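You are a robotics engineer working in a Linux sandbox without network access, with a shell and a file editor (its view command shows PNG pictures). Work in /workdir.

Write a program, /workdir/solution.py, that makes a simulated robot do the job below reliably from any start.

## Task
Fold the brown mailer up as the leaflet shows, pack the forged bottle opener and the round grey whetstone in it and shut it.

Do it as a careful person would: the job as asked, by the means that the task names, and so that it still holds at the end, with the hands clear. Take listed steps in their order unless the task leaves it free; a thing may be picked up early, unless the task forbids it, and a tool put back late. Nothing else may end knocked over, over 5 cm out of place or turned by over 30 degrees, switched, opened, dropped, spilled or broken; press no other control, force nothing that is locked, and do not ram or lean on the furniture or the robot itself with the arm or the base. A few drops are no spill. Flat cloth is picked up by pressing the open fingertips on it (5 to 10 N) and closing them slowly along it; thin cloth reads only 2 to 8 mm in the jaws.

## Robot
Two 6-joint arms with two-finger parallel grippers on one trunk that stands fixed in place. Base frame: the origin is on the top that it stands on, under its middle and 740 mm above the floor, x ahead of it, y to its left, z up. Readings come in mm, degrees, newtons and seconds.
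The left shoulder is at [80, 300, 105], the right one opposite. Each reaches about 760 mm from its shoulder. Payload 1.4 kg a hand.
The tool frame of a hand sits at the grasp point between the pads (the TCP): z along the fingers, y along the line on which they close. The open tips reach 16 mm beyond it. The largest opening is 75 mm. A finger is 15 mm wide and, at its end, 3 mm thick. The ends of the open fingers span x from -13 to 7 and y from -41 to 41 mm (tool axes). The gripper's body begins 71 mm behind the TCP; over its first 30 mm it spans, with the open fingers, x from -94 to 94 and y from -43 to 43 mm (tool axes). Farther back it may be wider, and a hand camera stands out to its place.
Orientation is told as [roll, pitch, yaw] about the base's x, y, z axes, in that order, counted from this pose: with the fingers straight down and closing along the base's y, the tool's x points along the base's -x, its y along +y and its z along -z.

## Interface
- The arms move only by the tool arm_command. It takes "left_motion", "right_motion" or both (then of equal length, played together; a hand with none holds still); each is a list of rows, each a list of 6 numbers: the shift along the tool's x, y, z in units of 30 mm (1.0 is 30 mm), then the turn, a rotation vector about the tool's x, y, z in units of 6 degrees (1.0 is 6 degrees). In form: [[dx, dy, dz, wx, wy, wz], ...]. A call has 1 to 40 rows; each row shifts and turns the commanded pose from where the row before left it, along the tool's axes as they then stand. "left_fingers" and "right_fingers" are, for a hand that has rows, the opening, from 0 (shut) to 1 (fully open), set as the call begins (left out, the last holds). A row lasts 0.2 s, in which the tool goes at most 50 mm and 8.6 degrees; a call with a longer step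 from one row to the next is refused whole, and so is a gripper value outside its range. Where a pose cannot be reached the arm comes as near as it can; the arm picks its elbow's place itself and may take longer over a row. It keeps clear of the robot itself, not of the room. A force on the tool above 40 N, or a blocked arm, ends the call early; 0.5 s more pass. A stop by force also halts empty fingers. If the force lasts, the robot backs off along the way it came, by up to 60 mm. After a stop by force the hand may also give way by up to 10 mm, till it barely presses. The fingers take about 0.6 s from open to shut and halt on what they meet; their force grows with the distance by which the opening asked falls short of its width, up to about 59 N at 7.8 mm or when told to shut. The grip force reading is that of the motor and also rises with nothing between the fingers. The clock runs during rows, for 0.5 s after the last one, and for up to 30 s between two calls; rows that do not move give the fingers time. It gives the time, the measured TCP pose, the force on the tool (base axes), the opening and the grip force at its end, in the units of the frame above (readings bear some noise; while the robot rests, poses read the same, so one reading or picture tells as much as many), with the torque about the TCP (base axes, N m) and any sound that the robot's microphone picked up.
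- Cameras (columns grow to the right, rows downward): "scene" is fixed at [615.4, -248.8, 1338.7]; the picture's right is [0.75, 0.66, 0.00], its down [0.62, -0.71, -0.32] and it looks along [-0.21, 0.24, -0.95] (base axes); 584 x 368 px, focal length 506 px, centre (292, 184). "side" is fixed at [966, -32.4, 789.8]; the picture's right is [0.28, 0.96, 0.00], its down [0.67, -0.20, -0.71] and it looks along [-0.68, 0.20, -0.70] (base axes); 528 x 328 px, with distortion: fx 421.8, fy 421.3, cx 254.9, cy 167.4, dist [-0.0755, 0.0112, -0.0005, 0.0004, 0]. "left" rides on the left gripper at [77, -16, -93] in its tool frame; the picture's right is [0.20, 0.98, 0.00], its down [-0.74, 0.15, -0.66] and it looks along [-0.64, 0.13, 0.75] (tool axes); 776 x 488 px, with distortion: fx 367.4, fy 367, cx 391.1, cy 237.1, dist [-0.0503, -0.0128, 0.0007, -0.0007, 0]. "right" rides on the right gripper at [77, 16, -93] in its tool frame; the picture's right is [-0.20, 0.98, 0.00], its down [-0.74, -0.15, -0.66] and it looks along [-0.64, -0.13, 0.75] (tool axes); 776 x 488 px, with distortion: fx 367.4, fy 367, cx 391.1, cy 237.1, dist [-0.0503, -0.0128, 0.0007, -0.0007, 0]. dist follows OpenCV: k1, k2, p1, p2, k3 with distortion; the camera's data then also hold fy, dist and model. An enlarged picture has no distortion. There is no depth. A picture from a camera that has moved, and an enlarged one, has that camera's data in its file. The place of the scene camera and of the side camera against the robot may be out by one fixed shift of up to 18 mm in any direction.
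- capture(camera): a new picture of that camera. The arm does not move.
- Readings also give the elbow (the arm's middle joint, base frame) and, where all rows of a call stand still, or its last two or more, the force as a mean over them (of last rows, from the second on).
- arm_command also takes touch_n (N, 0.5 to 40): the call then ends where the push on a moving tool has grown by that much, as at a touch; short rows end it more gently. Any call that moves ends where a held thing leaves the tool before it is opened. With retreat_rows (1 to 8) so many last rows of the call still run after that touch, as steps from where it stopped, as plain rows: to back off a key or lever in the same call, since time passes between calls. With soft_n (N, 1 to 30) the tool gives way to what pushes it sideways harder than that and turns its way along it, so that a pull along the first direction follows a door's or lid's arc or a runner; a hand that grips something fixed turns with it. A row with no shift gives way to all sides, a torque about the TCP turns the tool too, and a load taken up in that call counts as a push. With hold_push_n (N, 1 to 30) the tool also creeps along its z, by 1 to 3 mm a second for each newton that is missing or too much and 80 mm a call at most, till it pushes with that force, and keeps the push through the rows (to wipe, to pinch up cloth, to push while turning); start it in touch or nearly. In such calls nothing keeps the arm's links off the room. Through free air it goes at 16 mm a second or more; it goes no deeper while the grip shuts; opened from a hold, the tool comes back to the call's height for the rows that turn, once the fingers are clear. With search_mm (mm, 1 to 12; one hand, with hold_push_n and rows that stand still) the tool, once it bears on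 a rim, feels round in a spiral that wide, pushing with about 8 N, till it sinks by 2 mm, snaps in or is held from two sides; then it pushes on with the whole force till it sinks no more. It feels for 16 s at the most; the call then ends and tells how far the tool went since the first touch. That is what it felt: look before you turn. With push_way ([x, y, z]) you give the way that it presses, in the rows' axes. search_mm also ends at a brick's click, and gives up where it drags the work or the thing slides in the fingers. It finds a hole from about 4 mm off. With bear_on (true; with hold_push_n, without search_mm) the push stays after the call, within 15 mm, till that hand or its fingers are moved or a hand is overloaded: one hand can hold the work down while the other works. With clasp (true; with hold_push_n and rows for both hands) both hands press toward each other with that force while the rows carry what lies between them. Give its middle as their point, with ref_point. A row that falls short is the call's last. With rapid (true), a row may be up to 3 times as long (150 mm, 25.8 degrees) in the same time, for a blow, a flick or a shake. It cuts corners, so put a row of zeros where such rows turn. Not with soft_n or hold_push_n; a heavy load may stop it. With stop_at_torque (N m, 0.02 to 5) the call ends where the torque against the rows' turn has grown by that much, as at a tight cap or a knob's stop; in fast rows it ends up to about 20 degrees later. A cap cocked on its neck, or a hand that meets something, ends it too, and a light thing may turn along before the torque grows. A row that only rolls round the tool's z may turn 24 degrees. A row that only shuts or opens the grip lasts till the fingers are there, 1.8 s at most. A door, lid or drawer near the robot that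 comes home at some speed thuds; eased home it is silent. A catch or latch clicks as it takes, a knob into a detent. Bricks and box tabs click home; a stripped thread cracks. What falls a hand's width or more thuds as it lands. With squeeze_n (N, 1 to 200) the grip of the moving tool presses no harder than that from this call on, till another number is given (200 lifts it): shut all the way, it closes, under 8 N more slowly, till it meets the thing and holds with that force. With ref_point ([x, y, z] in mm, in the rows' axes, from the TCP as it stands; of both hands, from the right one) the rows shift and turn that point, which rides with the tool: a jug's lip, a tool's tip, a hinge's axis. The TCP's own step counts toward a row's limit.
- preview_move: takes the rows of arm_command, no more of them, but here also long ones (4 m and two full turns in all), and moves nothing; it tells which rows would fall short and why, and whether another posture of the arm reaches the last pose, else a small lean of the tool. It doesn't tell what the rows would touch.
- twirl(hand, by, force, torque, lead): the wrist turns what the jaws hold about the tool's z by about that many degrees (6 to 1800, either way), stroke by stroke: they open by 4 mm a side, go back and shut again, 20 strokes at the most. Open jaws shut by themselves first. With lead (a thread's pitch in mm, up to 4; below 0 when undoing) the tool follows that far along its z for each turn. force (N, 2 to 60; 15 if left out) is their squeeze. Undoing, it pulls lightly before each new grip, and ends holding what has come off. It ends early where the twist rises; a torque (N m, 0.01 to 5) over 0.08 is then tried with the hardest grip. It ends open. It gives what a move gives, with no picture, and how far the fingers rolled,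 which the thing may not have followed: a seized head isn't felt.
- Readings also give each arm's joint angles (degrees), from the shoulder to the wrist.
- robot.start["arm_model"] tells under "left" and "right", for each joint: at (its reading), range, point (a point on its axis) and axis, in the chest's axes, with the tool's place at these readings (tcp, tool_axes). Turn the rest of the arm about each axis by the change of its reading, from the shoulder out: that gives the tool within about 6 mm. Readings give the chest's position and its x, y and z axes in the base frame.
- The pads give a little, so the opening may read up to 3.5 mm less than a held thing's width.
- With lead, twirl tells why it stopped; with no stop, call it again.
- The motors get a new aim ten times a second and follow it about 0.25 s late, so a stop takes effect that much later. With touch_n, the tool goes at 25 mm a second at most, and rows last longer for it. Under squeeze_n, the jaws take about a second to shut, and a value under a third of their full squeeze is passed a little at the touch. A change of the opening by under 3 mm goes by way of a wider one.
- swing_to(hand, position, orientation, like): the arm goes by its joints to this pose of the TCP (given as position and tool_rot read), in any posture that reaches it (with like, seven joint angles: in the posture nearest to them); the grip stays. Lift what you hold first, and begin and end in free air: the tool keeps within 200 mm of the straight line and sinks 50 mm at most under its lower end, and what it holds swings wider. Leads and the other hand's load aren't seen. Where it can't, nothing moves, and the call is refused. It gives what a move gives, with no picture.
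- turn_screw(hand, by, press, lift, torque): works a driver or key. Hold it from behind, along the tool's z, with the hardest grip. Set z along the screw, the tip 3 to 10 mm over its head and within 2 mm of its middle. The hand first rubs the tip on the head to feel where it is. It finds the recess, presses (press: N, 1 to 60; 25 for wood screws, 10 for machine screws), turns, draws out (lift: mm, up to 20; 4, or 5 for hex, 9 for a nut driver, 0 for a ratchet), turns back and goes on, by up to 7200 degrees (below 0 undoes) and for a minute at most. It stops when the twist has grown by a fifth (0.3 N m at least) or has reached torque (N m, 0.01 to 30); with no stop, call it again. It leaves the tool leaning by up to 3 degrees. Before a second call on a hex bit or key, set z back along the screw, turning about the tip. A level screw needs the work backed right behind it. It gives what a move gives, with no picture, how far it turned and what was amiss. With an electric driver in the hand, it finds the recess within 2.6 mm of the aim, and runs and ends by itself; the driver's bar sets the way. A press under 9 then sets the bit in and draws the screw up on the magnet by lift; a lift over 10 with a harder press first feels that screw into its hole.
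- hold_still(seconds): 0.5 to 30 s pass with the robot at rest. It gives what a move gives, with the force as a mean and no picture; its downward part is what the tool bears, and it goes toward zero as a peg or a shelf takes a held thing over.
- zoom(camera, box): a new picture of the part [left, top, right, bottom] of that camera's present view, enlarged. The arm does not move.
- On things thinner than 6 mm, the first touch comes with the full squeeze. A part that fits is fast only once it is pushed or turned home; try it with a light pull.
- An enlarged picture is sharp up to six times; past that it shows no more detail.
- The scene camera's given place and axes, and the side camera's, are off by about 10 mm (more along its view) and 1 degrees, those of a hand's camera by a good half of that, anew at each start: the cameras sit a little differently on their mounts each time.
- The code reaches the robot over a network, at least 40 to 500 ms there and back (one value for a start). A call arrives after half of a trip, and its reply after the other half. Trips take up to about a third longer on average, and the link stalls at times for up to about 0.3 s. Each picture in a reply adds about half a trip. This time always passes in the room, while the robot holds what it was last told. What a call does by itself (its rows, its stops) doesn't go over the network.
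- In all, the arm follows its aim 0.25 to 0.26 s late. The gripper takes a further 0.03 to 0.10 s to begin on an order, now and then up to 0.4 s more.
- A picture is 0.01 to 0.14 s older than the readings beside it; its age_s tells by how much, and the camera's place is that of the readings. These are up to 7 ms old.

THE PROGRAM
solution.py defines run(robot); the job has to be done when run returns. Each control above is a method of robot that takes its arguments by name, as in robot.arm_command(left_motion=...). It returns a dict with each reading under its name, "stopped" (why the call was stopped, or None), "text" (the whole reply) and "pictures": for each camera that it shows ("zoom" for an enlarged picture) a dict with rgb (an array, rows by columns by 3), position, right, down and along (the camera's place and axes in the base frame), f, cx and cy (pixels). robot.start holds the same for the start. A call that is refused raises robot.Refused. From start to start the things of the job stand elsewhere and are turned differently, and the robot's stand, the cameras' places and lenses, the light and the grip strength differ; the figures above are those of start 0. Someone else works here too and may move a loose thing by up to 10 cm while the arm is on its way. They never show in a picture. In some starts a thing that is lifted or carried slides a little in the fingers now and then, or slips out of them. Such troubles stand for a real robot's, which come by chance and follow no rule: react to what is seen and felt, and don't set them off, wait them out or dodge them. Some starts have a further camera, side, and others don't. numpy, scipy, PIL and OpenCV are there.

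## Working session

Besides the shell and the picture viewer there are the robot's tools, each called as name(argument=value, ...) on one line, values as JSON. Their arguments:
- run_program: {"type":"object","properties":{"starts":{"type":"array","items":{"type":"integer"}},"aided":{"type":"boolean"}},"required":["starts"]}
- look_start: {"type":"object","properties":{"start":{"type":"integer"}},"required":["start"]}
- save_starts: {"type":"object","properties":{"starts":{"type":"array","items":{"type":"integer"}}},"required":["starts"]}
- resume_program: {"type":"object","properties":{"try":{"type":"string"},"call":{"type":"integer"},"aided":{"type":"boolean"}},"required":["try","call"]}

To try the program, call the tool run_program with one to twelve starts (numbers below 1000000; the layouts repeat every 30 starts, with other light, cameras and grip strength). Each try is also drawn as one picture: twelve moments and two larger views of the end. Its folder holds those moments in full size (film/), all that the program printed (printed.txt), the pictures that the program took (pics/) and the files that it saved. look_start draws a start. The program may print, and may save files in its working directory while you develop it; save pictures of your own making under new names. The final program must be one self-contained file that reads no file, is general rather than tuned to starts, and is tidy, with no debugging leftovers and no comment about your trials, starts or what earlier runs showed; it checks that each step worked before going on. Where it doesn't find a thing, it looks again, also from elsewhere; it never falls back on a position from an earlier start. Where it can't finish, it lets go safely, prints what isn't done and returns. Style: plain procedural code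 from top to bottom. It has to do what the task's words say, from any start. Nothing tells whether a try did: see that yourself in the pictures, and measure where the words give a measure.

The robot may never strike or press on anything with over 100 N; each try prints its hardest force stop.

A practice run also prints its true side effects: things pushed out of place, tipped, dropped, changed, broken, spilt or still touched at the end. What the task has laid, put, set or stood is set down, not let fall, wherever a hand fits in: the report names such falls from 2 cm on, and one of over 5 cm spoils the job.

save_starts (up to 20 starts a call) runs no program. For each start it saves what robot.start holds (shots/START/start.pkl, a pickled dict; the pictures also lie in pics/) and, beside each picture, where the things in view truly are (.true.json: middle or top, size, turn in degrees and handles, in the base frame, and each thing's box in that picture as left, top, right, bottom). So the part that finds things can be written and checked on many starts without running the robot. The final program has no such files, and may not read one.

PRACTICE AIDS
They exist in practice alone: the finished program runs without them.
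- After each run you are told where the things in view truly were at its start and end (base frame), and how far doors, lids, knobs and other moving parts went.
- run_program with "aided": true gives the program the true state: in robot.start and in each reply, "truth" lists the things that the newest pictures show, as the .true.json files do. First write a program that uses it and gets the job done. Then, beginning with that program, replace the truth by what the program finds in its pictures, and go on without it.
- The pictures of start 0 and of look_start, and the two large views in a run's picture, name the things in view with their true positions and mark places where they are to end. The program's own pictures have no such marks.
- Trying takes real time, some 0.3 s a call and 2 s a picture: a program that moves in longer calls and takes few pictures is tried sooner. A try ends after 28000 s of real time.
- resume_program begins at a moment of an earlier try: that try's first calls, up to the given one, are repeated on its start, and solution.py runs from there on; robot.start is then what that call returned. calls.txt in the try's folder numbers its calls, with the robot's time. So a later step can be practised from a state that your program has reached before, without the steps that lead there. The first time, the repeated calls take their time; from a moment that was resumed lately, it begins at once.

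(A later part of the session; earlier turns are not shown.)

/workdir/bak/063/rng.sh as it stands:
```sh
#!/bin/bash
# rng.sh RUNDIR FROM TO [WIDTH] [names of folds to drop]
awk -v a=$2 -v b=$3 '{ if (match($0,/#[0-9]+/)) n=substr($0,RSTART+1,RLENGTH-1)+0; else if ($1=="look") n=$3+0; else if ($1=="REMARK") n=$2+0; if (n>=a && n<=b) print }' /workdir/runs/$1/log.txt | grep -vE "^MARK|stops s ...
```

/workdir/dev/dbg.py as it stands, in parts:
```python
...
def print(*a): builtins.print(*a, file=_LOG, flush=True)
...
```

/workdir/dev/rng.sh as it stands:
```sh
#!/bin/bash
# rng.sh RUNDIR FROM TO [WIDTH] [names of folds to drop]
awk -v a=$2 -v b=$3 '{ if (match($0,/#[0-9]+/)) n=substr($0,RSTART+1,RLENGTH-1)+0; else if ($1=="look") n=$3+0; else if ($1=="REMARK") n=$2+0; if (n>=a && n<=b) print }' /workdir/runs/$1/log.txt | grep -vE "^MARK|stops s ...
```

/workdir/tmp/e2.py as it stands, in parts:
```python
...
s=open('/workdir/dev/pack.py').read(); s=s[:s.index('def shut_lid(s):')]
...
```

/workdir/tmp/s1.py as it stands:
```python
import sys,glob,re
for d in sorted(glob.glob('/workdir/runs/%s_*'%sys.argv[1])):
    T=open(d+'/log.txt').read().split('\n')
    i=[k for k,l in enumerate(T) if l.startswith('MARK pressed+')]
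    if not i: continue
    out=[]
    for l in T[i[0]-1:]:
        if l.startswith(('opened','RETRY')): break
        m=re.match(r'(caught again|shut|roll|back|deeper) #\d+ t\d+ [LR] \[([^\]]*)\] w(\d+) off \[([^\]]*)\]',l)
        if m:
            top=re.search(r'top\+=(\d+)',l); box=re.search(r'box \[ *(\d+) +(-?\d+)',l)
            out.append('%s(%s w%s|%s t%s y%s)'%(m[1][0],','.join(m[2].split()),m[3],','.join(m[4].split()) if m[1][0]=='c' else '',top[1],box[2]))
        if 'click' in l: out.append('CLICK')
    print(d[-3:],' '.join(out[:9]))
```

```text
truly, parts that move: brown mailer right front ear turns from 90 (shut) to 0 (open) degrees: -0 at the start, -5.7 to 144.9 on the way, 81.7 at the end; brown mailer right outer wall turns from 90 (shut) to 0 (open) degrees: -0 at the start, -2.8 to 90.4 on the way, 50.1 at the end; brown mailer right wall top turns from 90 (shut) to 0 (open) degrees: 0 at the start, 0 to 98.8 on the way, 58 at the end; brown mailer right inner wall turns from 90 (shut) to 0 (open) degrees: 0 at the start, 0 to 63.6 on the way, 36 at the end; brown mailer front wall turns from 90 (shut) to 0 (open) degrees: -0 at the start, -2.8 to 137.5 on the way, 78.7 at the end; brown mailer right back ear turns from 90 (shut) to 0 (open) degrees: 0 at the start, -1.1 to 145 on the way, 81.8 at the end; brown mailer back wall turns from 90 (shut) to 0 (open) degrees: -0 at the start, -0.2 to 138.3 on the way, 80.9 at the end; brown mailer left front ear turns from 90 (shut) to 0 (open) degrees: -0 at the start, -5.7 to 146.9 on the way, 75 at the end

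start 146: the program ran to its end; ended at 804 s after 438 calls; force stops 1, the hardest at 40 N; side effects: none; picture: runs/074_start146/film.png
truly, at the start (base frame, mm): brown mailer middle [181.0, 28.0, 2.0], turned 66.0 degrees; forged bottle opener middle [218.0, -428.0, 9.0], turned -115.0 degrees; brown mailer inside top [177.0, 30.0, 3.0], turned 66.0 degrees; round grey whetstone middle [204.0, 360.0, 9.0], turned 132.0 degrees; brown mailer right inner wall middle [260.0, 204.0, 2.0], turned to 0.0 degrees (shut 90.0, open 0.0); brown mailer right wall top middle [247.0, 175.0, 2.0], turned to 0.0 degrees (shut 90.0, open 0.0); brown mailer right front ear middle [302.0, 103.0, 2.0], turned to -0.0 degrees (shut 90.0, open 0.0); brown mailer right outer wall middle [233.0, 145.0, 2.0], turned to -0.0 degrees (shut 90.0, open 0.0); brown mailer right back ear middle [155.0, 169.0, 2.0], turned to 0.0 degrees (shut 90.0, open 0.0); brown mailer front wall middle [255.0, -5.0, 2.0], turned to -0.0 degrees (shut 90.0, open 0.0); brown mailer right lid wing middle [77.0, 194.0, 2.0], turned to 0.0 degrees (shut 90.0, open 0.0); brown mailer left front ear middle [206.0, -112.0, 2.0], turned to -0.0 degrees (shut 90.0, open 0.0); brown mailer left inner wall middle [101.0, -148.0, 2.0], turned to 0.0 degrees (shut 90.0, open 0.0); brown mailer back wall middle [106.0, 62.0, 2.0], turned to -0.0 degrees (shut 90.0, open 0.0); brown mailer left wall top middle [115.0, -118.0, 2.0], turned to 0.0 degrees (shut 90.0, open 0.0); brown mailer left outer wall middle [128.0, -89.0, 2.0], turned to -0.0 degrees (shut 90.0, open 0.0)
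truly, at the end (base frame, mm): brown mailer middle [247.0, -3.0, 2.0], turned -88.0 degrees; forged bottle opener middle [228.0, 19.0, 12.0], turned 79.0 degrees; brown mailer inside top [251.0, -3.0, 3.0], turned -88.0 degrees; round grey whetstone middle [254.0, -47.0, 12.0], turned -169.0 degrees; brown mailer left wall top middle [244.0, 92.0, 61.0], turned to 89.0 degrees (shut 90.0, open 0.0); brown mailer right wall top middle [250.0, -98.0, 61.0], turned to 83.1 degrees (shut 90.0, open 0.0); brown mailer left outer wall middle [244.0, 96.0, 31.0], turned to 89.5 degrees (shut 90.0, open 0.0); brown mailer left inner wall middle [245.0, 89.0, 32.0], turned to 90.3 degrees (shut 90.0, open 0.0); brown mailer left lid wing middle [244.0, 83.0, 39.0], turned to 92.8 degrees (shut 90.0, open 0.0); brown mailer left front ear middle [213.0, 91.0, 31.0], turned to 89.4 degrees (shut 90.0, open 0.0); brown mailer right outer wall middle [250.0, -101.0, 31.0], turned to 89.6 degrees (shut 90.0, open 0.0); brown mailer left back ear middle [273.0, 93.0, 29.0], turned to 89.5 degrees (shut 90.0, open 0.0); brown mailer right inner wall middle [250.0, -94.0, 32.0], turned to 96.1 degrees (shut 90.0, open 0.0); brown mailer right front ear middle [219.0, -99.0, 31.0], turned to 89.4 degrees (shut 90.0, open 0.0); brown mailer right lid wing middle [250.0, -88.0, 39.0], turned to 94.4 degrees (shut 90.0, open 0.0); brown mailer lid middle [248.0, -3.0, 61.0], turned to 88.3 degrees (shut 90.0, open 0.0)
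truly, parts that move: brown mailer right inner wall turns from 90 (shut) to 0 (open) degrees: 0 at the start, 0 to 119.2 on the way, 96.1 at the end; brown mailer right wall top turns from 90 (shut) to 0 (open) degrees: 0 at the start, 0 to 90.6 on the way, 83.1 at the end; brown mailer right front ear turns from 90 (shut) to 0 (open) degrees: -0 at the start, -0 to 146.2 on the way, 89.4 at the end; brown mailer right outer wall turns from 90 (shut) to 0 (open) degrees: -0 at the start, -2.5 to 90.5 on the way, 89.6 at the end; brown mailer right back ear turns from 90 (shut) to 0 (open) degrees: 0 at the start, -3.2 to 143.3 on the way, 89.5 at the end; brown mailer front wall turns from 90 (shut) to 0 (open) degrees: -0 at the start, -7.5 to 131.1 on the way, 86.7 at the end; brown mailer right lid wing turns from 90 (shut) to 0 (open) degrees: 0 at the start, -0.9 to 159.5 on the way, 94.4 at the end; brown mailer left front ear turns from 90 (shut) to 0 (open) degrees: -0 at the start, -0 to 148.8 on the way, 89.4 at the end

start 147: the program ran to its end; ended at 1143 s after 690 calls; force stops 1, the hardest at 54 N; side effects: opener on the floor; opener was dropped, not set down; picture: runs/074_start147/film.png
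truly, at the start (base frame, mm): brown mailer middle [214.0, 145.0, 2.0], turned 97.0 degrees; forged bottle opener middle [207.0, -113.0, 9.0], turned 154.0 degrees; brown mailer inside top [210.0, 145.0, 3.0], turned 97.0 degrees; round grey whetstone middle [52.0, 494.0, 9.0], turned 24.0 degrees; brown mailer right front ear middle [279.0, 272.0, 2.0], turned to -0.0 degrees (shut 90.0, open 0.0); brown mailer front wall middle [295.0, 156.0, 2.0], turned to -0.0 degrees (shut 90.0, open 0.0); brown mailer right outer wall middle [198.0, 272.0, 2.0], turned to -0.0 degrees (shut 90.0, open 0.0); brown mailer right wall top middle [193.0, 305.0, 2.0], turned to 0.0 degrees (shut 90.0, open 0.0); brown mailer right inner wall middle [189.0, 337.0, 2.0], turned to 0.0 degrees (shut 90.0, open 0.0); brown mailer left front ear middle [309.0, 39.0, 2.0], turned to -0.0 degrees (shut 90.0, open 0.0); brown mailer right back ear middle [119.0, 252.0, 2.0], turned to 0.0 degrees (shut 90.0, open 0.0); brown mailer left inner wall middle [238.0, -46.0, 2.0], turned to 0.0 degrees (shut 90.0, open 0.0); brown mailer back wall middle [132.0, 135.0, 2.0], turned to -0.0 degrees (shut 90.0, open 0.0); brown mailer left outer wall middle [230.0, 18.0, 2.0], turned to -0.0 degrees (shut 90.0, open 0.0); brown mailer left wall top middle [234.0, -14.0, 2.0], turned to 0.0 degrees (shut 90.0, open 0.0); brown mailer right lid wing middle [38.0, 232.0, 2.0], turned to 0.0 degrees (shut 90.0, open 0.0)
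truly, at the end (base frame, mm): brown mailer middle [252.0, 2.0, 2.0], turned -91.0 degrees; forged bottle opener middle [413.0, -342.0, -731.0], turned -49.0 degrees; brown mailer inside top [256.0, 2.0, 3.0], turned -91.0 degrees; round grey whetstone middle [52.0, 494.0, 9.0], turned 24.0 degrees; brown mailer left lid wing middle [312.0, 109.0, 112.0], turned to 0.3 degrees (shut 90.0, open 0.0); brown mailer right lid wing middle [307.0, -108.0, 112.0], turned to 0.0 degrees (shut 90.0, open 0.0); brown mailer tuck flap middle [313.0, 0.0, 188.0], turned to 0.3 degrees (shut 90.0, open 0.0); brown mailer left wall top middle [254.0, 97.0, 61.0], turned to 90.6 degrees (shut 90.0, open 0.0); brown mailer right wall top middle [249.0, -94.0, 60.0], turned to 92.8 degrees (shut 90.0, open 0.0); brown mailer lid middle [309.0, 0.0, 111.0], turned to -0.4 degrees (shut 90.0, open 0.0); brown mailer left back ear middle [285.0, 96.0, 31.0], turned to 89.4 degrees (shut 90.0, open 0.0); brown mailer right back ear middle [280.0, -94.0, 31.0], turned to 89.4 degrees (shut 90.0, open 0.0); brown mailer left outer wall middle [254.0, 100.0, 31.0], turned to 89.5 degrees (shut 90.0, open 0.0); brown mailer left inner wall middle [254.0, 93.0, 31.0], turned to 88.7 degrees (shut 90.0, open 0.0); brown mailer right outer wall middle [249.0, -97.0, 31.0], turned to 89.5 degrees (shut 90.0, open 0.0); brown mailer right inner wall middle [249.0, -90.0, 31.0], turned to 86.6 degrees (shut 90.0, open 0.0)
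truly, parts that move: brown mailer right front ear turns from 90 (shut) to 0 (open) degrees: -0 at the start, -0 to 144.5 on the way, 89.4 at the end; brown mailer front wall turns from 90 (shut) to 0 (open) degrees: -0 at the start, -3.3 to 133.2 on the way, 87.6 at the end; brown mailer right outer wall turns from 90 (shut) to 0 (open) degrees: -0 at the start, -2.6 to 90.4 on the way, 89.5 at the end; brown mailer right wall top turns from 90 (shut) to 0 (open) degrees: 0 at the start, -0.1 to 99.1 on the way, 92.8 at the end; brown mailer right inner wall turns from 90 (shut) to 0 (open) degrees: 0 at the start, 0 to 118.8 on the way, 86.6 at the end; brown mailer left front ear turns from 90 (shut) to 0 (open) degrees: -0 at the start, -0.2 to 143.1 on the way, 89.4 at the end; brown mailer right back ear turns from 90 (shut) to 0 (open) degrees: 0 at the start, -1.5 to 142.2 on the way, 89.4 at the end; brown mailer left inner wall turns from 90 (shut) to 0 (open) degrees: 0 at the start, 0 to 119 on the way, 88.7 at the end

start 148: the program ran to its end; ended at 801 s after 436 calls; force stops 0; side effects: none; picture: runs/074_start148/film.png
truly, at the start (base frame, mm): brown mailer middle [217.0, -16.0, 2.0], turned 111.0 degrees; forged bottle opener middle [267.0, -305.0, 9.0], turned 65.0 degrees; brown mailer inside top [214.0, -17.0, 3.0], turned 111.0 degrees; round grey whetstone middle [241.0, 286.0, 9.0], turned -154.0 degrees; brown mailer left inner wall middle [288.0, -195.0, 2.0], turned to 0.0 degrees (shut 90.0, open 0.0); brown mailer left wall top middle [276.0, -165.0, 2.0], turned to 0.0 degrees (shut 90.0, open 0.0); brown mailer left outer wall middle [264.0, -135.0, 2.0], turned to -0.0 degrees (shut 90.0, open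 0.0); brown mailer left front ear middle [336.0, -96.0, 2.0], turned to -0.0 degrees (shut 90.0, open 0.0); brown mailer right front ear middle [249.0, 123.0, 2.0], turned to -0.0 degrees (shut 90.0, open 0.0); brown mailer left back ear middle [186.0, -155.0, 2.0], turned to 0.0 degrees (shut 90.0, open 0.0); brown mailer right inner wall middle [147.0, 164.0, 2.0], turned to 0.0 degrees (shut 90.0, open 0.0); brown mailer right wall top middle [159.0, 134.0, 2.0], turned to 0.0 degrees (shut 90.0, open 0.0); brown mailer right outer wall middle [171.0, 103.0, 2.0], turned to -0.0 degrees (shut 90.0, open 0.0); brown mailer front wall middle [294.0, 14.0, 2.0], turned to -0.0 degrees (shut 90.0, open 0.0); brown mailer left lid wing middle [106.0, -176.0, 2.0], turned to 0.0 degrees (shut 90.0, open 0.0); brown mailer back wall middle [141.0, -46.0, 2.0], turned to -0.0 degrees (shut 90.0, open 0.0)
truly, at the end (base frame, mm): brown mailer middle [246.0, 4.0, 2.0], turned -92.0 degrees; forged bottle opener middle [230.0, 29.0, 12.0], turned 75.0 degrees; brown mailer inside top [250.0, 4.0, 3.0], turned -92.0 degrees; round grey whetstone middle [253.0, -34.0, 12.0], turned -102.0 degrees; brown mailer left wall top middle [249.0, 99.0, 60.0], turned to 92.8 degrees (shut 90.0, open 0.0); brown mailer right wall top middle [242.0, -91.0, 61.0], turned to 90.3 degrees (shut 90.0, open 0.0); brown mailer left outer wall middle [249.0, 103.0, 31.0], turned to 89.5 degrees (shut 90.0, open 0.0); brown mailer right outer wall middle [242.0, -94.0, 31.0], turned to 89.5 degrees (shut 90.0, open 0.0); brown mailer left front ear middle [218.0, 100.0, 30.0], turned to 89.4 degrees (shut 90.0, open 0.0); brown mailer left lid wing middle [248.0, 91.0, 39.0], turned to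 91.1 degrees (shut 90.0, open 0.0); brown mailer left inner wall middle [249.0, 95.0, 31.0], turned to 86.5 degrees (shut 90.0, open 0.0); brown mailer right lid wing middle [243.0, -82.0, 39.0], turned to 92.1 degrees (shut 90.0, open 0.0); brown mailer right inner wall middle [243.0, -87.0, 32.0], turned to 89.0 degrees (shut 90.0, open 0.0); brown mailer right front ear middle [212.0, -90.0, 30.0], turned to 89.4 degrees (shut 90.0, open 0.0); brown mailer left back ear middle [278.0, 98.0, 29.0], turned to 89.5 degrees (shut 90.0, open 0.0); brown mailer lid middle [246.0, 4.0, 61.0], turned to 88.3 degrees (shut 90.0, open 0.0)
truly, parts that move: brown mailer left inner wall turns from 90 (shut) to 0 (open) degrees: 0 at the start, -0.1 to 118.7 on the way, 86.5 at the end; brown mailer left wall top turns from 90 (shut) to 0 (open) degrees: 0 at the start, 0 to 98.6 on the way, 92.8 at the end; brown mailer left outer wall turns from 90 (shut) to 0 (open) degrees: -0 at the start, -0.3 to 90.4 on the way, 89.5 at the end; brown mailer left front ear turns from 90 (shut) to 0 (open) degrees: -0 at the start, -0.1 to 142.4 on the way, 89.4 at the end; brown mailer right front ear turns from 90 (shut) to 0 (open) degrees: -0 at the start, -0 to 142.1 on the way, 89.4 at the end; brown mailer left back ear turns from 90 (shut) to 0 (open) degrees: 0 at the start, 0 to 142.7 on the way, 89.5 at the end; brown mailer right inner wall turns from 90 (shut) to 0 (open) degrees: 0 at the start, 0 to 119.9 on the way, 89 at the end; brown mailer right wall top turns from 90 (shut) to 0 (open) degrees: 0 at the start, 0 to 94.6 on the way, 90.3 at the end

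start 152: the program ran to its end; ended at 906 s after 406 calls; force stops 2, the hardest at 41 N; side effects: post leaflet is still touched; picture: runs/074_start152/film.png
truly, at the start (base frame, mm): brown mailer middle [375.0, 115.0, 2.0], turned 79.0 degrees; forged bottle opener middle [114.0, -110.0, 9.0], turned 117.0 degrees; brown mailer inside top [371.0, 116.0, 3.0], turned 79.0 degrees; round grey whetstone middle [602.0, 342.0, 9.0], turned -89.0 degrees; brown mailer right inner wall middle [412.0, 305.0, 2.0], turned to 0.0 degrees (shut 90.0, open 0.0); brown mailer right wall top middle [406.0, 273.0, 2.0], turned to 0.0 degrees (shut 90.0, open 0.0); brown mailer right outer wall middle [399.0, 241.0, 2.0], turned to -0.0 degrees (shut 90.0, open 0.0); brown mailer right back ear middle [318.0, 247.0, 2.0], turned to 0.0 degrees (shut 90.0, open 0.0); brown mailer right front ear middle [477.0, 216.0, 2.0], turned to -0.0 degrees (shut 90.0, open 0.0); brown mailer right lid wing middle [236.0, 253.0, 2.0], turned to 0.0 degrees (shut 90.0, open 0.0); brown mailer back wall middle [294.0, 131.0, 2.0], turned to -0.0 degrees (shut 90.0, open 0.0); brown mailer front wall middle [455.0, 100.0, 2.0], turned to -0.0 degrees (shut 90.0, open 0.0); brown mailer left inner wall middle [338.0, -74.0, 2.0], turned to 0.0 degrees (shut 90.0, open 0.0); brown mailer lid middle [215.0, 146.0, 2.0], turned to -0.0 degrees (shut 90.0, open 0.0); leaflet middle [359.0, 562.0, 133.0], turned 32.0 degrees; brown mailer left wall top middle [344.0, -42.0, 2.0], turned to 0.0 degrees (shut 90.0, open 0.0)
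truly, at the end (base frame, mm): brown mailer middle [262.0, -1.0, 2.0], turned -91.0 degrees; forged bottle opener middle [190.0, 479.0, 9.0], turned -69.0 degrees; brown mailer inside top [266.0, -1.0, 3.0], turned -91.0 degrees; round grey whetstone middle [602.0, 342.0, 9.0], turned -89.0 degrees; leaflet middle [346.0, 847.0, 133.0], turned 45.0 degrees; brown mailer right lid wing middle [323.0, -111.0, 111.0], turned to -0.6 degrees (shut 90.0, open 0.0); brown mailer right wall top middle [261.0, -96.0, 60.0], turned to 93.7 degrees (shut 90.0, open 0.0); brown mailer right outer wall middle [261.0, -100.0, 31.0], turned to 89.5 degrees (shut 90.0, open 0.0); brown mailer right back ear middle [293.0, -97.0, 32.0], turned to 89.4 degrees (shut 90.0, open 0.0); brown mailer right inner wall middle [261.0, -93.0, 31.0], turned to 85.6 degrees (shut 90.0, open 0.0); brown mailer right front ear middle [229.0, -96.0, 31.0], turned to 89.4 degrees (shut 90.0, open 0.0); brown mailer lid middle [325.0, -2.0, 111.0], turned to -0.5 degrees (shut 90.0, open 0.0); brown mailer tuck flap middle [332.0, -2.0, 187.0], turned to 0.3 degrees (shut 90.0, open 0.0); brown mailer back wall middle [317.0, -2.0, 31.0], turned to 84.9 degrees (shut 90.0, open 0.0); brown mailer front wall middle [207.0, 0.0, 31.0], turned to 85.2 degrees (shut 90.0, open 0.0); brown mailer left wall top middle [264.0, 94.0, 61.0], turned to 88.4 degrees (shut 90.0, open 0.0)
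truly, parts that move: brown mailer right inner wall turns from 90 (shut) to 0 (open) degrees: 0 at the start, 0 to 106.1 on the way, 85.6 at the end; brown mailer right wall top turns from 90 (shut) to 0 (open) degrees: 0 at the start, 0 to 98.8 on the way, 93.7 at the end; brown mailer right outer wall turns from 90 (shut) to 0 (open) degrees: -0 at the start, -2.4 to 90.4 on the way, 89.5 at the end; brown mailer right back ear turns from 90 (shut) to 0 (open) degrees: 0 at the start, -0.9 to 144.3 on the way, 89.4 at the end; brown mailer right front ear turns from 90 (shut) to 0 (open) degrees: -0 at the start, -2 to 145.7 on the way, 89.4 at the end; brown mailer right lid wing turns from 90 (shut) to 0 (open) degrees: 0 at the start, -0.7 to 0.6 on the way, -0.6 at the end; brown mailer back wall turns from 90 (shut) to 0 (open) degrees: -0 at the start, -0.1 to 137.9 on the way, 84.9 at the end; brown mailer front wall turns from 90 (shut) to 0 (open) degrees: -0 at the start, -0 to 135.4 on the way, 85.2 at the end

start 165: the program ran to its end; ended at 830 s after 450 calls; force stops 0; side effects: none; picture: runs/074_start165/film.png
truly, at the start (base frame, mm): brown mailer middle [394.0, 160.0, 2.0], turned 73.0 degrees; forged bottle opener middle [173.0, -46.0, 9.0], turned 122.0 degrees; brown mailer inside top [390.0, 161.0, 3.0], turned 73.0 degrees; round grey whetstone middle [584.0, 440.0, 9.0], turned -143.0 degrees; leaflet middle [268.0, 588.0, 133.0], turned 43.0 degrees; brown mailer left inner wall middle [337.0, -25.0, 2.0], turned to 0.0 degrees (shut 90.0, open 0.0); brown mailer left wall top middle [347.0, 6.0, 2.0], turned to 0.0 degrees (shut 90.0, open 0.0); brown mailer left front ear middle [436.0, 23.0,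 2.0], turned to -0.0 degrees (shut 90.0, open 0.0); brown mailer left outer wall middle [356.0, 37.0, 2.0], turned to -0.0 degrees (shut 90.0, open 0.0); brown mailer right lid wing middle [270.0, 311.0, 2.0], turned to 0.0 degrees (shut 90.0, open 0.0); brown mailer left back ear middle [282.0, 70.0, 2.0], turned to 0.0 degrees (shut 90.0, open 0.0); brown mailer tuck flap middle [165.0, 229.0, 2.0], turned to -0.0 degrees (shut 90.0, open 0.0); brown mailer right back ear middle [351.0, 296.0, 2.0], turned to 0.0 degrees (shut 90.0, open 0.0)
truly, at the end (base frame, mm): brown mailer middle [233.0, 0.0, 2.0], turned -91.0 degrees; forged bottle opener middle [214.0, -3.0, 12.0], turned 78.0 degrees; brown mailer inside top [237.0, 0.0, 3.0], turned -91.0 degrees; round grey whetstone middle [245.0, -42.0, 12.0], turned -158.0 degrees; brown mailer left wall top middle [235.0, 96.0, 60.0], turned to 93.0 degrees (shut 90.0, open 0.0); brown mailer right wall top middle [231.0, -95.0, 60.0], turned to 92.5 degrees (shut 90.0, open 0.0); brown mailer left outer wall middle [235.0, 99.0, 31.0], turned to 89.5 degrees (shut 90.0, open 0.0); brown mailer left inner wall middle [235.0, 92.0, 31.0], turned to 86.3 degrees (shut 90.0, open 0.0); brown mailer left back ear middle [264.0, 95.0, 29.0], turned to 89.5 degrees (shut 90.0, open 0.0); brown mailer left lid wing middle [235.0, 87.0, 38.0], turned to 91.2 degrees (shut 90.0, open 0.0); brown mailer left front ear middle [205.0, 96.0, 30.0], turned to 89.4 degrees (shut 90.0, open 0.0); brown mailer right outer wall middle [231.0, -98.0, 31.0], turned to 89.5 degrees (shut 90.0, open 0.0); brown mailer right inner wall middle [231.0, -91.0, 31.0], turned to 86.8 degrees (shut 90.0, open 0.0); brown mailer right lid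 wing middle [232.0, -85.0, 38.0], turned to 93.5 degrees (shut 90.0, open 0.0); brown mailer right front ear middle [201.0, -94.0, 30.0], turned to 89.4 degrees (shut 90.0, open 0.0); brown mailer right back ear middle [260.0, -95.0, 29.0], turned to 89.5 degrees (shut 90.0, open 0.0)
truly, parts that move: brown mailer left inner wall turns from 90 (shut) to 0 (open) degrees: 0 at the start, 0 to 119.4 on the way, 86.3 at the end; brown mailer left wall top turns from 90 (shut) to 0 (open) degrees: 0 at the start, 0 to 99.3 on the way, 93 at the end; brown mailer left front ear turns from 90 (shut) to 0 (open) degrees: -0 at the start, -0 to 147 on the way, 89.4 at the end; brown mailer left outer wall turns from 90 (shut) to 0 (open) degrees: -0 at the start, -0.2 to 90.5 on the way, 89.5 at the end; brown mailer right lid wing turns from 90 (shut) to 0 (open) degrees: 0 at the start, -0.5 to 158.8 on the way, 93.5 at the end; brown mailer left back ear turns from 90 (shut) to 0 (open) degrees: 0 at the start, -0.1 to 143.6 on the way, 89.5 at the end; brown mailer tuck flap turns from 90 (shut) to 0 (open) degrees: -0 at the start, -8.3 to 134 on the way, 88.3 at the end; brown mailer right back ear turns from 90 (shut) to 0 (open) degrees: 0 at the start, -1.2 to 139.5 on the way, 89.5 at the end

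start 169: the program ran to its end; ended at 816 s after 420 calls; force stops 0; side effects: none; picture: runs/074_start169/film.png
truly, at the start (base frame, mm): brown mailer middle [313.0, 119.0, 2.0], turned -96.0 degrees; forged bottle opener middle [209.0, -138.0, 9.0], turned 3.0 degrees; brown mailer inside top [317.0, 119.0, 3.0], turned -96.0 degrees; round grey whetstone middle [703.0, 391.0, 9.0], turned -40.0 degrees; brown mailer left inner wall middle [334.0, 311.0, 2.0], turned to 0.0 degrees (shut 90.0, open 0.0); brown mailer left wall top middle [330.0, 279.0, 2.0], turned to 0.0 degrees (shut 90.0, open 0.0); brown mailer left back ear middle [406.0, 227.0, 2.0], turned to 0.0 degrees (shut 90.0, open 0.0); brown mailer left outer wall middle [327.0, 246.0, 2.0], turned to -0.0 degrees (shut 90.0, open 0.0); brown mailer left lid wing middle [486.0, 209.0, 2.0], turned to 0.0 degrees (shut 90.0, open 0.0); brown mailer left front ear middle [246.0, 245.0, 2.0], turned to -0.0 degrees (shut 90.0, open 0.0); brown mailer back wall middle [394.0, 110.0, 2.0], turned to -0.0 degrees (shut 90.0, open 0.0); brown mailer lid middle [474.0, 101.0, 2.0], turned to -0.0 degrees (shut 90.0, open 0.0); brown mailer front wall middle [231.0, 128.0, 2.0], turned to -0.0 degrees (shut 90.0, open 0.0); brown mailer right inner wall middle [291.0, -73.0, 2.0], turned to 0.0 degrees (shut 90.0, open 0.0); brown mailer tuck flap middle [550.0, 93.0, 2.0], turned to -0.0 degrees (shut 90.0, open 0.0); brown mailer right wall top middle [295.0, -41.0, 2.0], turned to 0.0 degrees (shut 90.0, open 0.0)
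truly, at the end (base frame, mm): brown mailer middle [222.0, -7.0, 2.0], turned -96.0 degrees; forged bottle opener middle [211.0, -31.0, 12.0], turned -82.0 degrees; brown mailer inside top [226.0, -8.0, 3.0], turned -96.0 degrees; round grey whetstone middle [239.0, 16.0, 20.0], turned -56.0 degrees; brown mailer left wall top middle [231.0, 87.0, 60.0], turned to 92.5 degrees (shut 90.0, open 0.0); brown mailer right wall top middle [213.0, -102.0, 60.0], turned to 92.8 degrees (shut 90.0, open 0.0); brown mailer left outer wall middle [232.0, 91.0, 31.0], turned to 89.5 degrees (shut 90.0, open 0.0); brown mailer right outer wall middle [212.0, -105.0, 31.0], turned to 89.5 degrees (shut 90.0, open 0.0); brown mailer left lid wing middle [230.0, 79.0, 41.0], turned to 90.7 degrees (shut 90.0, open 0.0); brown mailer left inner wall middle [231.0, 84.0, 31.0], turned to 86.8 degrees (shut 90.0, open 0.0); brown mailer right lid wing middle [213.0, -94.0, 41.0], turned to 89.8 degrees (shut 90.0, open 0.0); brown mailer left front ear middle [202.0, 90.0, 30.0], turned to 89.4 degrees (shut 90.0, open 0.0); brown mailer right back ear middle [241.0, -105.0, 29.0], turned to 89.5 degrees (shut 90.0, open 0.0); brown mailer left back ear middle [260.0, 84.0, 29.0], turned to 89.5 degrees (shut 90.0, open 0.0); brown mailer right inner wall middle [213.0, -98.0, 31.0], turned to 86.5 degrees (shut 90.0, open 0.0); brown mailer right front ear middle [183.0, -99.0, 30.0], turned to 89.4 degrees (shut 90.0, open 0.0)
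truly, parts that move: brown mailer left inner wall turns from 90 (shut) to 0 (open) degrees: 0 at the start, 0 to 117.7 on the way, 86.8 at the end; brown mailer left wall top turns from 90 (shut) to 0 (open) degrees: 0 at the start, 0 to 98.8 on the way, 92.5 at the end; brown mailer left back ear turns from 90 (shut) to 0 (open) degrees: 0 at the start, 0 to 137.5 on the way, 89.5 at the end; brown mailer left outer wall turns from 90 (shut) to 0 (open) degrees: -0 at the start, -0 to 90.4 on the way, 89.5 at the end; brown mailer left lid wing turns from 90 (shut) to 0 (open) degrees: 0 at the start, -1.6 to 153.6 on the way, 90.7 at the end; brown mailer left front ear turns from 90 (shut) to 0 (open) degrees: -0 at the start, -3.6 to 146.9 on the way, 89.4 at the end; brown mailer back wall turns from 90 (shut) to 0 (open) degrees: -0 at the start, -0.1 to 138.2 on the way, 91.3 at the end; brown mailer lid turns from 90 (shut) to 0 (open) degrees: -0 at the start, -3.9 to 88.3 on the way, 88.3 at the end

start 162: the simulator could not run this start; take another

start 166: the program ran to its end; ended at 886 s after 475 calls; force stops 0; side effects: none; picture: runs/074_start166/film.png
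truly, at the start (base frame, mm): brown mailer middle [193.0, 226.0, 2.0], turned 93.0 degrees; forged bottle opener middle [180.0, -188.0, 9.0], turned -104.0 degrees; brown mailer inside top [189.0, 226.0, 3.0], turned 93.0 degrees; round grey whetstone middle [81.0, 469.0, 9.0], turned 105.0 degrees; brown mailer front wall middle [275.0, 230.0, 2.0], turned to -0.0 degrees (shut 90.0, open 0.0); brown mailer right front ear middle [268.0, 348.0, 2.0], turned to -0.0 degrees (shut 90.0, open 0.0); brown mailer left front ear middle [280.0, 112.0, 2.0], turned to -0.0 degrees (shut 90.0, open 0.0); brown mailer right outer wall middle [187.0, 354.0, 2.0], turned to -0.0 degrees (shut 90.0, open 0.0); brown mailer right wall top middle [186.0, 387.0, 2.0], turned to 0.0 degrees (shut 90.0, open 0.0); brown mailer right inner wall middle [184.0, 419.0, 2.0], turned to 0.0 degrees (shut 90.0, open 0.0); brown mailer left outer wall middle [200.0, 98.0, 2.0], turned to -0.0 degrees (shut 90.0, open 0.0); brown mailer right back ear middle [107.0, 340.0, 2.0], turned to 0.0 degrees (shut 90.0, open 0.0); brown mailer back wall middle [111.0, 222.0, 2.0], turned to -0.0 degrees (shut 90.0, open 0.0); brown mailer left wall top middle [201.0, 65.0, 2.0], turned to 0.0 degrees (shut 90.0, open 0.0); brown mailer left inner wall middle [203.0, 33.0, 2.0], turned to 0.0 degrees (shut 90.0, open 0.0); brown mailer left back ear middle [119.0, 104.0, 2.0], turned to 0.0 degrees (shut 90.0, open 0.0)
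truly, at the end (base frame, mm): brown mailer middle [231.0, -3.0, 2.0], turned -93.0 degrees; forged bottle opener middle [216.0, -25.0, 12.0], turned -82.0 degrees; brown mailer inside top [235.0, -3.0, 3.0], turned -93.0 degrees; round grey whetstone middle [241.0, 24.0, 20.0], turned 76.0 degrees; brown mailer left wall top middle [237.0, 92.0, 60.0], turned to 92.6 degrees (shut 90.0, open 0.0); brown mailer right wall top middle [225.0, -98.0, 60.0], turned to 91.4 degrees (shut 90.0, open 0.0); brown mailer left outer wall middle [237.0, 96.0, 31.0], turned to 89.5 degrees (shut 90.0, open 0.0); brown mailer left lid wing middle [236.0, 84.0, 39.0], turned to 91.6 degrees (shut 90.0, open 0.0); brown mailer right outer wall middle [225.0, -101.0, 31.0], turned to 89.5 degrees (shut 90.0, open 0.0); brown mailer left inner wall middle [236.0, 88.0, 31.0], turned to 86.7 degrees (shut 90.0, open 0.0); brown mailer left front ear middle [207.0, 94.0, 30.0], turned to 89.4 degrees (shut 90.0, open 0.0); brown mailer left back ear middle [265.0, 90.0, 29.0], turned to 89.5 degrees (shut 90.0, open 0.0); brown mailer right inner wall middle [225.0, -94.0, 31.0], turned to 87.9 degrees (shut 90.0, open 0.0); brown mailer right lid wing middle [225.0, -88.0, 39.0], turned to 93.4 degrees (shut 90.0, open 0.0); brown mailer right back ear middle [254.0, -99.0, 29.0], turned to 89.5 degrees (shut 90.0, open 0.0); brown mailer right front ear middle [195.0, -96.0, 30.0], turned to 89.4 degrees (shut 90.0, open 0.0)
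truly, parts that move: brown mailer front wall turns from 90 (shut) to 0 (open) degrees: -0 at the start, -0 to 137.3 on the way, 89.1 at the end; brown mailer right front ear turns from 90 (shut) to 0 (open) degrees: -0 at the start, -5.3 to 146.2 on the way, 89.4 at the end; brown mailer left front ear turns from 90 (shut) to 0 (open) degrees: -0 at the start, -5.3 to 143.2 on the way, 89.4 at the end; brown mailer right outer wall turns from 90 (shut) to 0 (open) degrees: -0 at the start, -2.3 to 90.5 on the way, 89.5 at the end; brown mailer right wall top turns from 90 (shut) to 0 (open) degrees: 0 at the start, 0 to 95.7 on the way, 91.4 at the end; brown mailer right inner wall turns from 90 (shut) to 0 (open) degrees: 0 at the start, 0 to 119.6 on the way, 87.9 at the end; brown mailer left outer wall turns from 90 (shut) to 0 (open) degrees: -0 at the start, -0 to 90.4 on the way, 89.5 at the end; brown mailer right back ear turns from 90 (shut) to 0 (open) degrees: 0 at the start, -1.2 to 138.8 on the way, 89.5 at the end
```

```bash
cd /workdir; for d in runs/074_*; do r=$(basename $d); echo "== $r $(grep -c DONE $d/log.txt)"; grep -E "Trouble|Not done|passed its|RETRY|leant|out of reach|Traceback" $d/log.txt | cut -c1-120 | sed 's/(the readings.*//; s/| box.*//' | head -14; done; python3 tmp/s1.py 074
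```

```text
== 074_start140 11
   REMARK 80 ['stopped in row 19 (right hand): the force on the tool passed its limit at 40 N 
   REMARK 374 ['stopped in row 27 (left hand): the force on the tool passed its limit at 42 N 
   REMARK 375 ['stopped in row 6 (left hand): the force on the tool passed its limit at 46 N 
Trouble: a move was stopped: stopped in row 6 (left hand): the force on the tool passed its limit at 46 N 
RETRY #375 t529 
Trouble: the mailer does not look as it should.
RETRY #386 t547 
Trouble: the mailer does not look as it should.
RETRY #399 t570 
Trouble: the mailer does not look as it should.
RETRY #412 t594 
Not done: pack the bottle opener
== 074_start141 18
== 074_start144 8
Trouble: the side wall's tabs did not click.
RETRY #258 t525 
Trouble: the side wall is not between the fingers.
RETRY #302 t606 
Trouble: the fingers slid off the ears.
RETRY #361 t711 
Trouble: the side wall is not between the fingers.
RETRY #405 t792 
Not done: lock the right side wall
== 074_start146 18
   REMARK 274 ['stopped in row 2 (right hand): the force on the tool passed its limit at 40 N 
== 074_start147 11
Trouble: the bottle opener could not be picked up.
RETRY #364 t644 
Trouble: the bottle opener could not be picked up.
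RETRY #466 t803 
   REMARK 579 ['stopped in row 4 (right hand): the force on the tool passed its limit at 54 N 
Trouble: the bottle opener could not be picked up.
RETRY #581 t968 
   REMARK 662 ["right hand out of reach, approached as far as the arm can: row 2 (row 2: the arm would meet the robot's 
Trouble: the bottle opener could not be picked up.
RETRY #683 t1131 
Not done: pack the bottle opener
== 074_start148 18
== 074_start152 11
   REMARK 27 ['stopped in row 40 (left hand): the force on the tool passed its limit at 41 N 
   REMARK 28 ['the left forearm leant on something, up to 12 N', 'stopped in row 5 (left hand): the force on the tool pa
Trouble: a move was stopped: stopped in row 5 (left hand): the force on the tool passed its limit at 41 N 
RETRY #28 t51 
Trouble: the bottle opener could not be picked up.
RETRY #335 t746 
Trouble: a move was stopped: stopped in row 3 (left hand): the arm was blocked (hand on something outside); the command.
RETRY #405 t904 
Not done: pack the bottle opener
== 074_start165 18
== 074_start166 18
== 074_start169 18
140 c(-100,-3,48 w23|-5,-6,1 t77 y41) s(93,1,52 w19| t87 y42) r(96,3,50 w10| t66 y43) r(96,4,48 w8| t60 y43) b(97,2,45 w11| t72 y43) CLICK b(97,2,45 w12| t80 y43)
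141 c(-103,-3,46 w24|-8,-5,0 t87 y38) s(94,-6,52 w18| t97 y37) r(94,-5,52 w16| t97 y37) r(95,-5,52 w11| t74 y37) r(97,-4,51 w9| t68 y37) CLICK b(97,-7,48 w11| t82 y37)
144 c(-101,-3,47 w23|-6,-6,1 t81 y36) s(95,-4,50 w16| t98 y36) r(95,-5,50 w14| t98 y36) r(95,-5,49 w13| t98 y36) r(97,-4,47 w12| t98 y36) r(97,-4,48 w11| t97 y36) r(97,-4,48 w11| t97 y36) b(97,-6,47 w13| t98 y36) b(97,-6,48 w14| t98 y36)
146 c(-94,-1,49 w22|2,-4,3 t80 y41) s(93,-2,53 w17| t78 y42) r(94,-3,53 w10| t60 y43) b(94,-8,47 w10| t65 y44) b(94,-9,47 w12| t72 y44) b(94,-10,47 w13| t79 y45) CLICK b(94,-10,47 w14| t80 y45)
147 c(-101,-3,46 w23|-6,-6,0 t87 y37) s(94,-5,53 w17| t80 y37) r(96,-6,51 w10| t66 y37) r(96,-6,49 w9| t61 y37) b(96,-10,45 w11| t73 y38) b(96,-11,45 w12| t79 y38) CLICK b(96,-13,45 w13| t82 y39)
148 c(-100,-2,47 w22|-5,-4,1 t80 y32) s(93,-7,54 w16| t72 y32) r(95,-6,53 w10| t61 y33) r(95,-6,50 w8| t60 y33) b(95,-11,47 w11| t71 y33) b(94,-13,46 w13| t79 y34) CLICK b(94,-15,48 w14| t81 y34)
152 c(-106,-5,45 w22|-10,-7,-2 t88 y44) s(95,-3,54 w18| t97 y44) r(95,-2,53 w16| t97 y44) r(95,-2,52 w14| t97 y44) r(96,-1,51 w13| t96 y44) r(98,-1,53 w11| t77 y44) r(98,0,54 w11| t70 y44) b(97,-3,49 w12| t70 y44) b(98,-3,48 w12| t74 y45)
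165 c(-99,-2,49 w22|-4,-4,2 t79 y41) s(93,-2,55 w16| t72 y41) r(95,-2,51 w10| t62 y42) r(95,-2,49 w8| t60 y42) b(95,-5,45 w11| t72 y42) CLICK b(95,-7,44 w13| t80 y43)
166 c(-96,1,49 w23|0,-1,3 t76 y35) s(94,-4,52 w17| t78 y35) r(96,-3,52 w10| t64 y36) r(96,-4,49 w9| t60 y36) b(96,-6,46 w11| t72 y36) b(96,-7,45 w12| t79 y36) CLICK b(96,-10,45 w14| t86 y36)
169 c(-101,-2,48 w23|-6,-5,1 t85 y41) s(95,-3,52 w18| t96 y41) r(93,-4,54 w16| t95 y41) r(93,-3,53 w14| t95 y42) r(96,-3,53 w12| t90 y41) r(97,-4,52 w11| t77 y41) r(97,-4,52 w11| t71 y41) b(96,-5,50 w12| t71 y41) b(96,-6,49 w13| t70 y42)
```

```bash
cd /workdir; dev/rng.sh 074_start144 208 236 170 "outer-|inner-|top-|fe-|be-"; echo; dev/rng.sh 074_start169 185 215 170 "outer-|inner-|top-|fe-|be-" | grep -A22 "caught again"; echo;  dev/rng.sh 074_start152 195 250 170 "outer-|inner-|top-|fe-|be-" | grep -A20 "caught again"
```

```text
pressed #208 L [-101 -3 48] w25 off [-5 -6 2] | [259 36 -93] fe+=89 outer+=85 top+=54 inner+=12 be+=89 
caught again #209 L [-101 -3 47] w23 off [-6 -6 1] R [83 -4 50] w48 off [1 0 -2] | [259 36 -93] fe+=89 outer+=84 top+=81 inner+=18 be+=89 
pinch #210 R [83 -1 49] w41 off [-4 2 2] | [259 36 -93] fe+=89 outer+=83 top+=88 inner+=18 be+=89 
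pinch #211 R [87 -2 49] w35 off [-1 2 5] | [259 36 -93] fe+=89 outer+=84 top+=89 inner+=24 be+=89 
pinch #212 R [90 -3 46] w30 off [-1 2 4] | [259 36 -93] fe+=89 outer+=86 top+=84 inner+=44 be+=89 
pinch #213 R [90 -4 44] w27 off [-1 1 1] | [259 36 -93] fe+=90 outer+=90 top+=96 inner+=41 front=88 be+=90 
shut #214 R [95 -4 50] w16 off [1 0 4] | [258 36 -93] 4.0 2 fe+=90 outer+=90 top+=98 inner+=61 be+=90 
roll #215 R [95 -5 50] w14 off [1 -1 4] | [258 36 -93] 4.0 1 fe+=90 outer+=90 top+=98 inner+=61 be+=90 
roll #216 R [95 -5 49] w13 off [1 0 3] | [258 36 -93] 3.0 1 fe+=90 outer+=90 top+=98 inner+=61 be+=90 
roll #217 R [97 -4 47] w12 off [3 0 1] | [259 36 -93] fe+=89 outer+=89 top+=98 inner+=63 be+=89 
roll #218 R [97 -4 48] w11 off [3 0 2] | [259 36 -93] fe+=89 outer+=89 top+=97 inner+=63 be+=89 
roll #219 R [97 -4 48] w11 off [3 0 2] | [259 36 -93] fe+=89 outer+=89 top+=97 inner+=63 be+=89 
back #220 R [97 -6 47] w13 off [0 -2 -1] | [259 36 -93] fe+=89 outer+=89 top+=98 inner+=62 be+=89 
back #221 R [97 -6 48] w14 off [0 -2 0] | [259 36 -93] fe+=89 outer+=89 top+=98 inner+=62 be+=89 
back #222 R [97 -6 48] w14 off [-3 -2 0] | [259 36 -93] fe+=89 outer+=89 top+=98 inner+=62 be+=89 
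back #223 R [97 -6 48] w14 off [-6 -2 0] | [259 36 -93] fe+=89 outer+=89 top+=98 inner+=62 be+=89 
back #224 R [97 -6 48] w14 off [-8 -2 0] | [259 36 -93] fe+=89 outer+=89 top+=98 inner+=62 be+=89 
back #225 R [97 -6 49] w14 off [-10 -2 0] | [259 36 -93] fe+=89 outer+=89 top+=98 inner+=62 be+=89 
flap held #230 L [-145 -2 3] w0 off [-3 -2 1] R [98 -5 50] w11 off [0 -1 2] | [259 36 -93] fe+=89 outer+=89 top+=98 inner+=63 front=86 be+=89 
roll #231 R [98 -5 51] w10 off [1 -1 3] | [259 36 -93] fe+=89 outer+=89 top+=98 inner+=63 front=86 be+=89 
roll #232 R [98 -5 51] w10 off [1 -1 3] | [259 36 -93] fe+=89 outer+=89 top+=98 inner+=63 front=86 be+=89 
roll #233 R [99 -5 52] w10 off [2 -1 3] | [259 36 -93] fe+=89 outer+=89 top+=97 inner+=64 front=86 be+=89 
roll #234 R [99 -5 52] w10 off [2 -1 4] | [259 36 -93] fe+=89 outer+=89 top+=97 inner+=63 front=86 be+=89 
roll #235 R [100 -5 52] w10 off [2 -1 4] | [259 36 -93] fe+=89 outer+=89 top+=97 inner+=62 front=86 be+=89 
back #236 R [97 -6 50] w10 off [0 -2 2] | [259 36 -93] fe+=89 outer+=89 top+=98 inner+=62 front=86 be+=89 


caught again #214 L [-106 -5 45] w22 off [-10 -7 -2] R [81 -1 53] w48 off [-2 3 1] | [263 44 -90] inner+=22 top+=88 outer+=82 be+=89 fe+=88
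pinch #215 R [78 1 55] w41 off [-9 4 8] | [263 44 -90] inner+=25 top+=86 outer+=82 be+=89 fe+=88
pinch #216 R [82 0 51] w35 off [-6 5 7] | [263 44 -90] inner+=32 top+=88 outer+=86 be+=89 fe+=89
pinch #217 R [88 -1 46] w30 off [-3 4 4] | [263 44 -90] inner+=34 top+=99 outer+=90 be+=90 fe+=90
pinch #218 R [94 -3 46] w30 off [2 3 3] | [262 44 -90] inner+=44 top+=98 outer+=90 be+=90 fe+=90
shut #219 R [95 -3 54] w18 off [1 0 6] | [262 44 -91] 5.0 2 inner+=61 top+=97 outer+=90 be+=90 fe+=90
roll #220 R [95 -2 53] w16 off [1 1 6] | [262 44 -91] 4.0 1 inner+=62 top+=97 outer+=90 be+=90 fe+=90
roll #221 R [95 -2 52] w14 off [0 1 5] | [262 44 -90] 3.0 1 inner+=62 top+=97 outer+=90 be+=90 fe+=90
roll #222 R [96 -1 51] w13 off [2 2 4] | [263 44 -90] inner+=64 top+=96 outer+=90 be+=90 fe+=90
roll #223 R [98 -1 53] w11 off [4 2 6] | [263 44 -90] inner+=93 top+=77 outer+=89 be+=89 fe+=89
roll #224 R [98 0 54] w11 off [4 2 6] | [263 44 -90] inner+=101 top+=70 outer+=89 be+=89 fe+=89
back #225 R [97 -3 49] w12 off [-1 -2 -5] | [263 44 -90] inner+=103 top+=70 outer+=90 be+=90 fe+=90
back #226 R [98 -3 48] w12 off [0 -3 -6] | [263 45 -90] inner+=106 top+=74 outer+=90 be+=90 fe+=90
 REMARK 227 ['heard: click, click']
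back #227 R [99 -5 48] w12 off [-3 -5 -6] | [262 45 -91] inner+=101 top+=80 outer+=90 be+=90 fe+=90
opened #228 R [97 -1 55] w26 off [-1 0 1] | [262 45 -91] inner+=100 top+=80 outer+=90 be+=90 fe+=89
home #231 R [94 -8 63] w0 off [0 -3 1] | [262 45 -91] inner+=89 top+=92 outer+=90 be+=90 fe+=90
home #234 R [91 -7 62] w0 off [0 -2 0] | [262 45 -91] inner+=86 top+=95 outer+=90 be+=90 fe+=90
 look right 238 552 0.71 [254.4 52.7 -89.8] front=89(0) back=90(0)
side #238 | [262 45 -91] inner+=86 top+=94 outer+=90 be+=90 fe+=89
DONE lock the right side wall #238 | [262 45 -91] inner+=86 top+=94 outer+=90 be+=90 fe+=89
```

```bash
cd /workdir; cat > tmp/s3.py <<'E'
import sys,glob,re
for a in sys.argv[1:]:
  for d in sorted(glob.glob(f'/workdir/runs/{a}_*')):
    L=open(d+'/log.txt').read().split('\n'); out={'+':[], '-':[]}; done=set()
    for l in L:
        m=re.match(r'(caught again|caught|pinch|shut) #(\d+) t\d+ (.*)',l)
        if not m: continue
        h=re.findall(r'([LR]) \[ *(-?\d+) +(-?\d+) +(-?\d+)\] w(\d+)',m[3])
        h=h[-1] if m[1]=='caught again' else h[0]; t='+' if h[0]=='R' else '-'
        if t in done or (m[1]=='caught' and t=='+'): continue
        g=lambda k:(re.findall(r' ~?%s=(-?\d+)'%re.escape(k),l) or ['?'])[0]
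        f=(re.findall(r' front=(\d+)',l) or [''])[0]
        out[t].append('%s/%s%s(%d,%s)'%(g('top'+t),g('inner'+t),'f'+f if f else '',abs(int(h[1])),h[3]))
        if m[1]=='shut': done.add(t)
    print(d[-3:],' '.join(out['+']),' || ',' '.join(x.split('(')[0] for x in out['-'][:6]))
E
python3 tmp/s3.py 070 074
```

```text
120 84/22(80,55) 84/23(76,56) 91/27f84(82,50) 93/43f84(91,46) 95/55f85(95,44) 76/92(93,56)  ||  98/11f90 98/15 99/28 98/44 98/58 75/93
121 81/29(82,53) 84/32f87(77,53) 88/38f87(84,48) 96/44f87(90,44) 99/58f87(96,44) 75/94f87(93,54)  ||  99/12f91 98/15 99/50 98/48 98/62 72/99
123 84/19(85,54) 83/22(77,54) 86/28f83(79,52) 89/46f83(91,46) 90/60f84(95,45) 71/100(94,52)  ||  97/10f91 98/9 98/23 98/44 97/53 79/87
125 85/25(81,50) 87/26f84(77,51) 92/32f84(85,46) 93/47f84(91,43) 93/60f84(95,42) 72/100f84(94,51)  ||  96/9f91 98/10 98/22 98/41 98/54 82/83
128 83/22(82,49) 88/24(78,49) 83/40f86(85,45) 99/36f86(88,42) 99/48f86(95,41) 94/66f86(93,45)  ||  98/11f91 98/11 98/22 99/41 99/55 86/78
130 85/21(82,53) 87/24(79,54) 90/28(83,52) 99/33(90,48) 93/56f88(93,45) 79/88(94,52)  ||  97/9f91 96/14 98/24 98/42 98/58 77/90
132 77/32(80,53) 75/44(80,51) 74/56(85,48) 84/60(90,45) 86/70(95,44) 68/112(95,51)  ||  
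133 89/19(85,54) 89/21(77,56) 86/29(80,53) 98/39(92,46) 98/54(95,45) 74/96(93,54)  ||  97/10f91 98/13 98/21 98/42 99/54 87/76
136   ||  
138 84/25(82,52) 84/27(79,53) 91/32(84,48) 95/42f85(90,44) 95/56f85(95,43) 74/95(95,51)  ||  97/12f90 98/14 98/29 98/44 99/58 85/78
t69 82/32(81,52) 82/34(79,53) 81/46f85(84,50) 95/47f85(89,45) 96/54f85(93,45) 80/86f85(94,55)  ||  99/11f91 98/13 99/26 99/46 99/61 73/98
t97 88/20(82,52) 86/25(78,53) 87/38f87(84,48) 98/38f87(89,44) 99/54f87(95,44) 78/89(93,53)  ||  99/12f91 98/17 98/31 98/51 86/73 69/111
140 77/28(78,53) 84/32(79,49) 88/44f90(85,45) 98/44f90(89,43) 98/52f90(94,44) 87/76f90(93,52)  ||  98/10f90 98/11 99/28 99/43 99/56 84/80
141 87/22(84,52) 86/24(80,52) 92/30(84,48) 98/38(90,44) 99/48(94,45) 97/62(94,52)  ||  92/12f90 92/13 92/31 92/47 91/60 80/86
144 81/18(83,50) 88/18(83,49) 89/24(87,49) 84/44(90,46) 96/41f88(90,44) 98/61(95,50)  ||  
146 80/28f82(82,53) 81/31f83(79,52) 89/36f83(85,48) 90/50f83(91,46) 91/64f84(95,45) 78/89f84(93,53)  ||  85/10f91 88/13 90/20 91/34 91/47 82/83
147 87/23(83,50) 86/26(77,51) 95/27f86(83,47) 99/37f86(90,44) 99/52f86(95,44) 80/86(94,53)  ||  98/12f91 98/14 98/29 98/47 99/61 74/96
148 80/31f84(81,51) 82/38f84(81,48) 92/34f84(85,47) 94/48f85(91,45) 95/63f85(96,44) 72/99f84(93,54)  ||  97/12f91 98/10 98/24 98/45 99/55 80/85
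152 88/22(81,53) 86/25(78,55) 88/32(82,51) 99/34(88,46) 98/44(94,46) 97/61(95,54)  ||  94/11f90 94/10 95/16 95/34 94/49 91/70
165 79/34(80,53) 76/40(77,53) 87/42f85(84,48) 95/48f85(90,44) 96/61f85(95,44) 72/99f85(93,55)  ||  96/11f91 98/13 98/27 98/46 99/61 69/106
166 76/29(82,52) 83/31f85(79,51) 94/32f85(85,47) 95/42f85(90,44) 96/56f85(95,44) 78/89f85(94,52)  ||  98/11f91 98/10 98/25 98/44 99/59 90/72
169 85/17(79,54) 89/21(77,52) 89/29f86(84,50) 98/36f86(90,47) 98/47f86(94,46) 96/64f86(95,52)  ||  96/11f91 98/10 99/20 98/40 98/53 82/83
```

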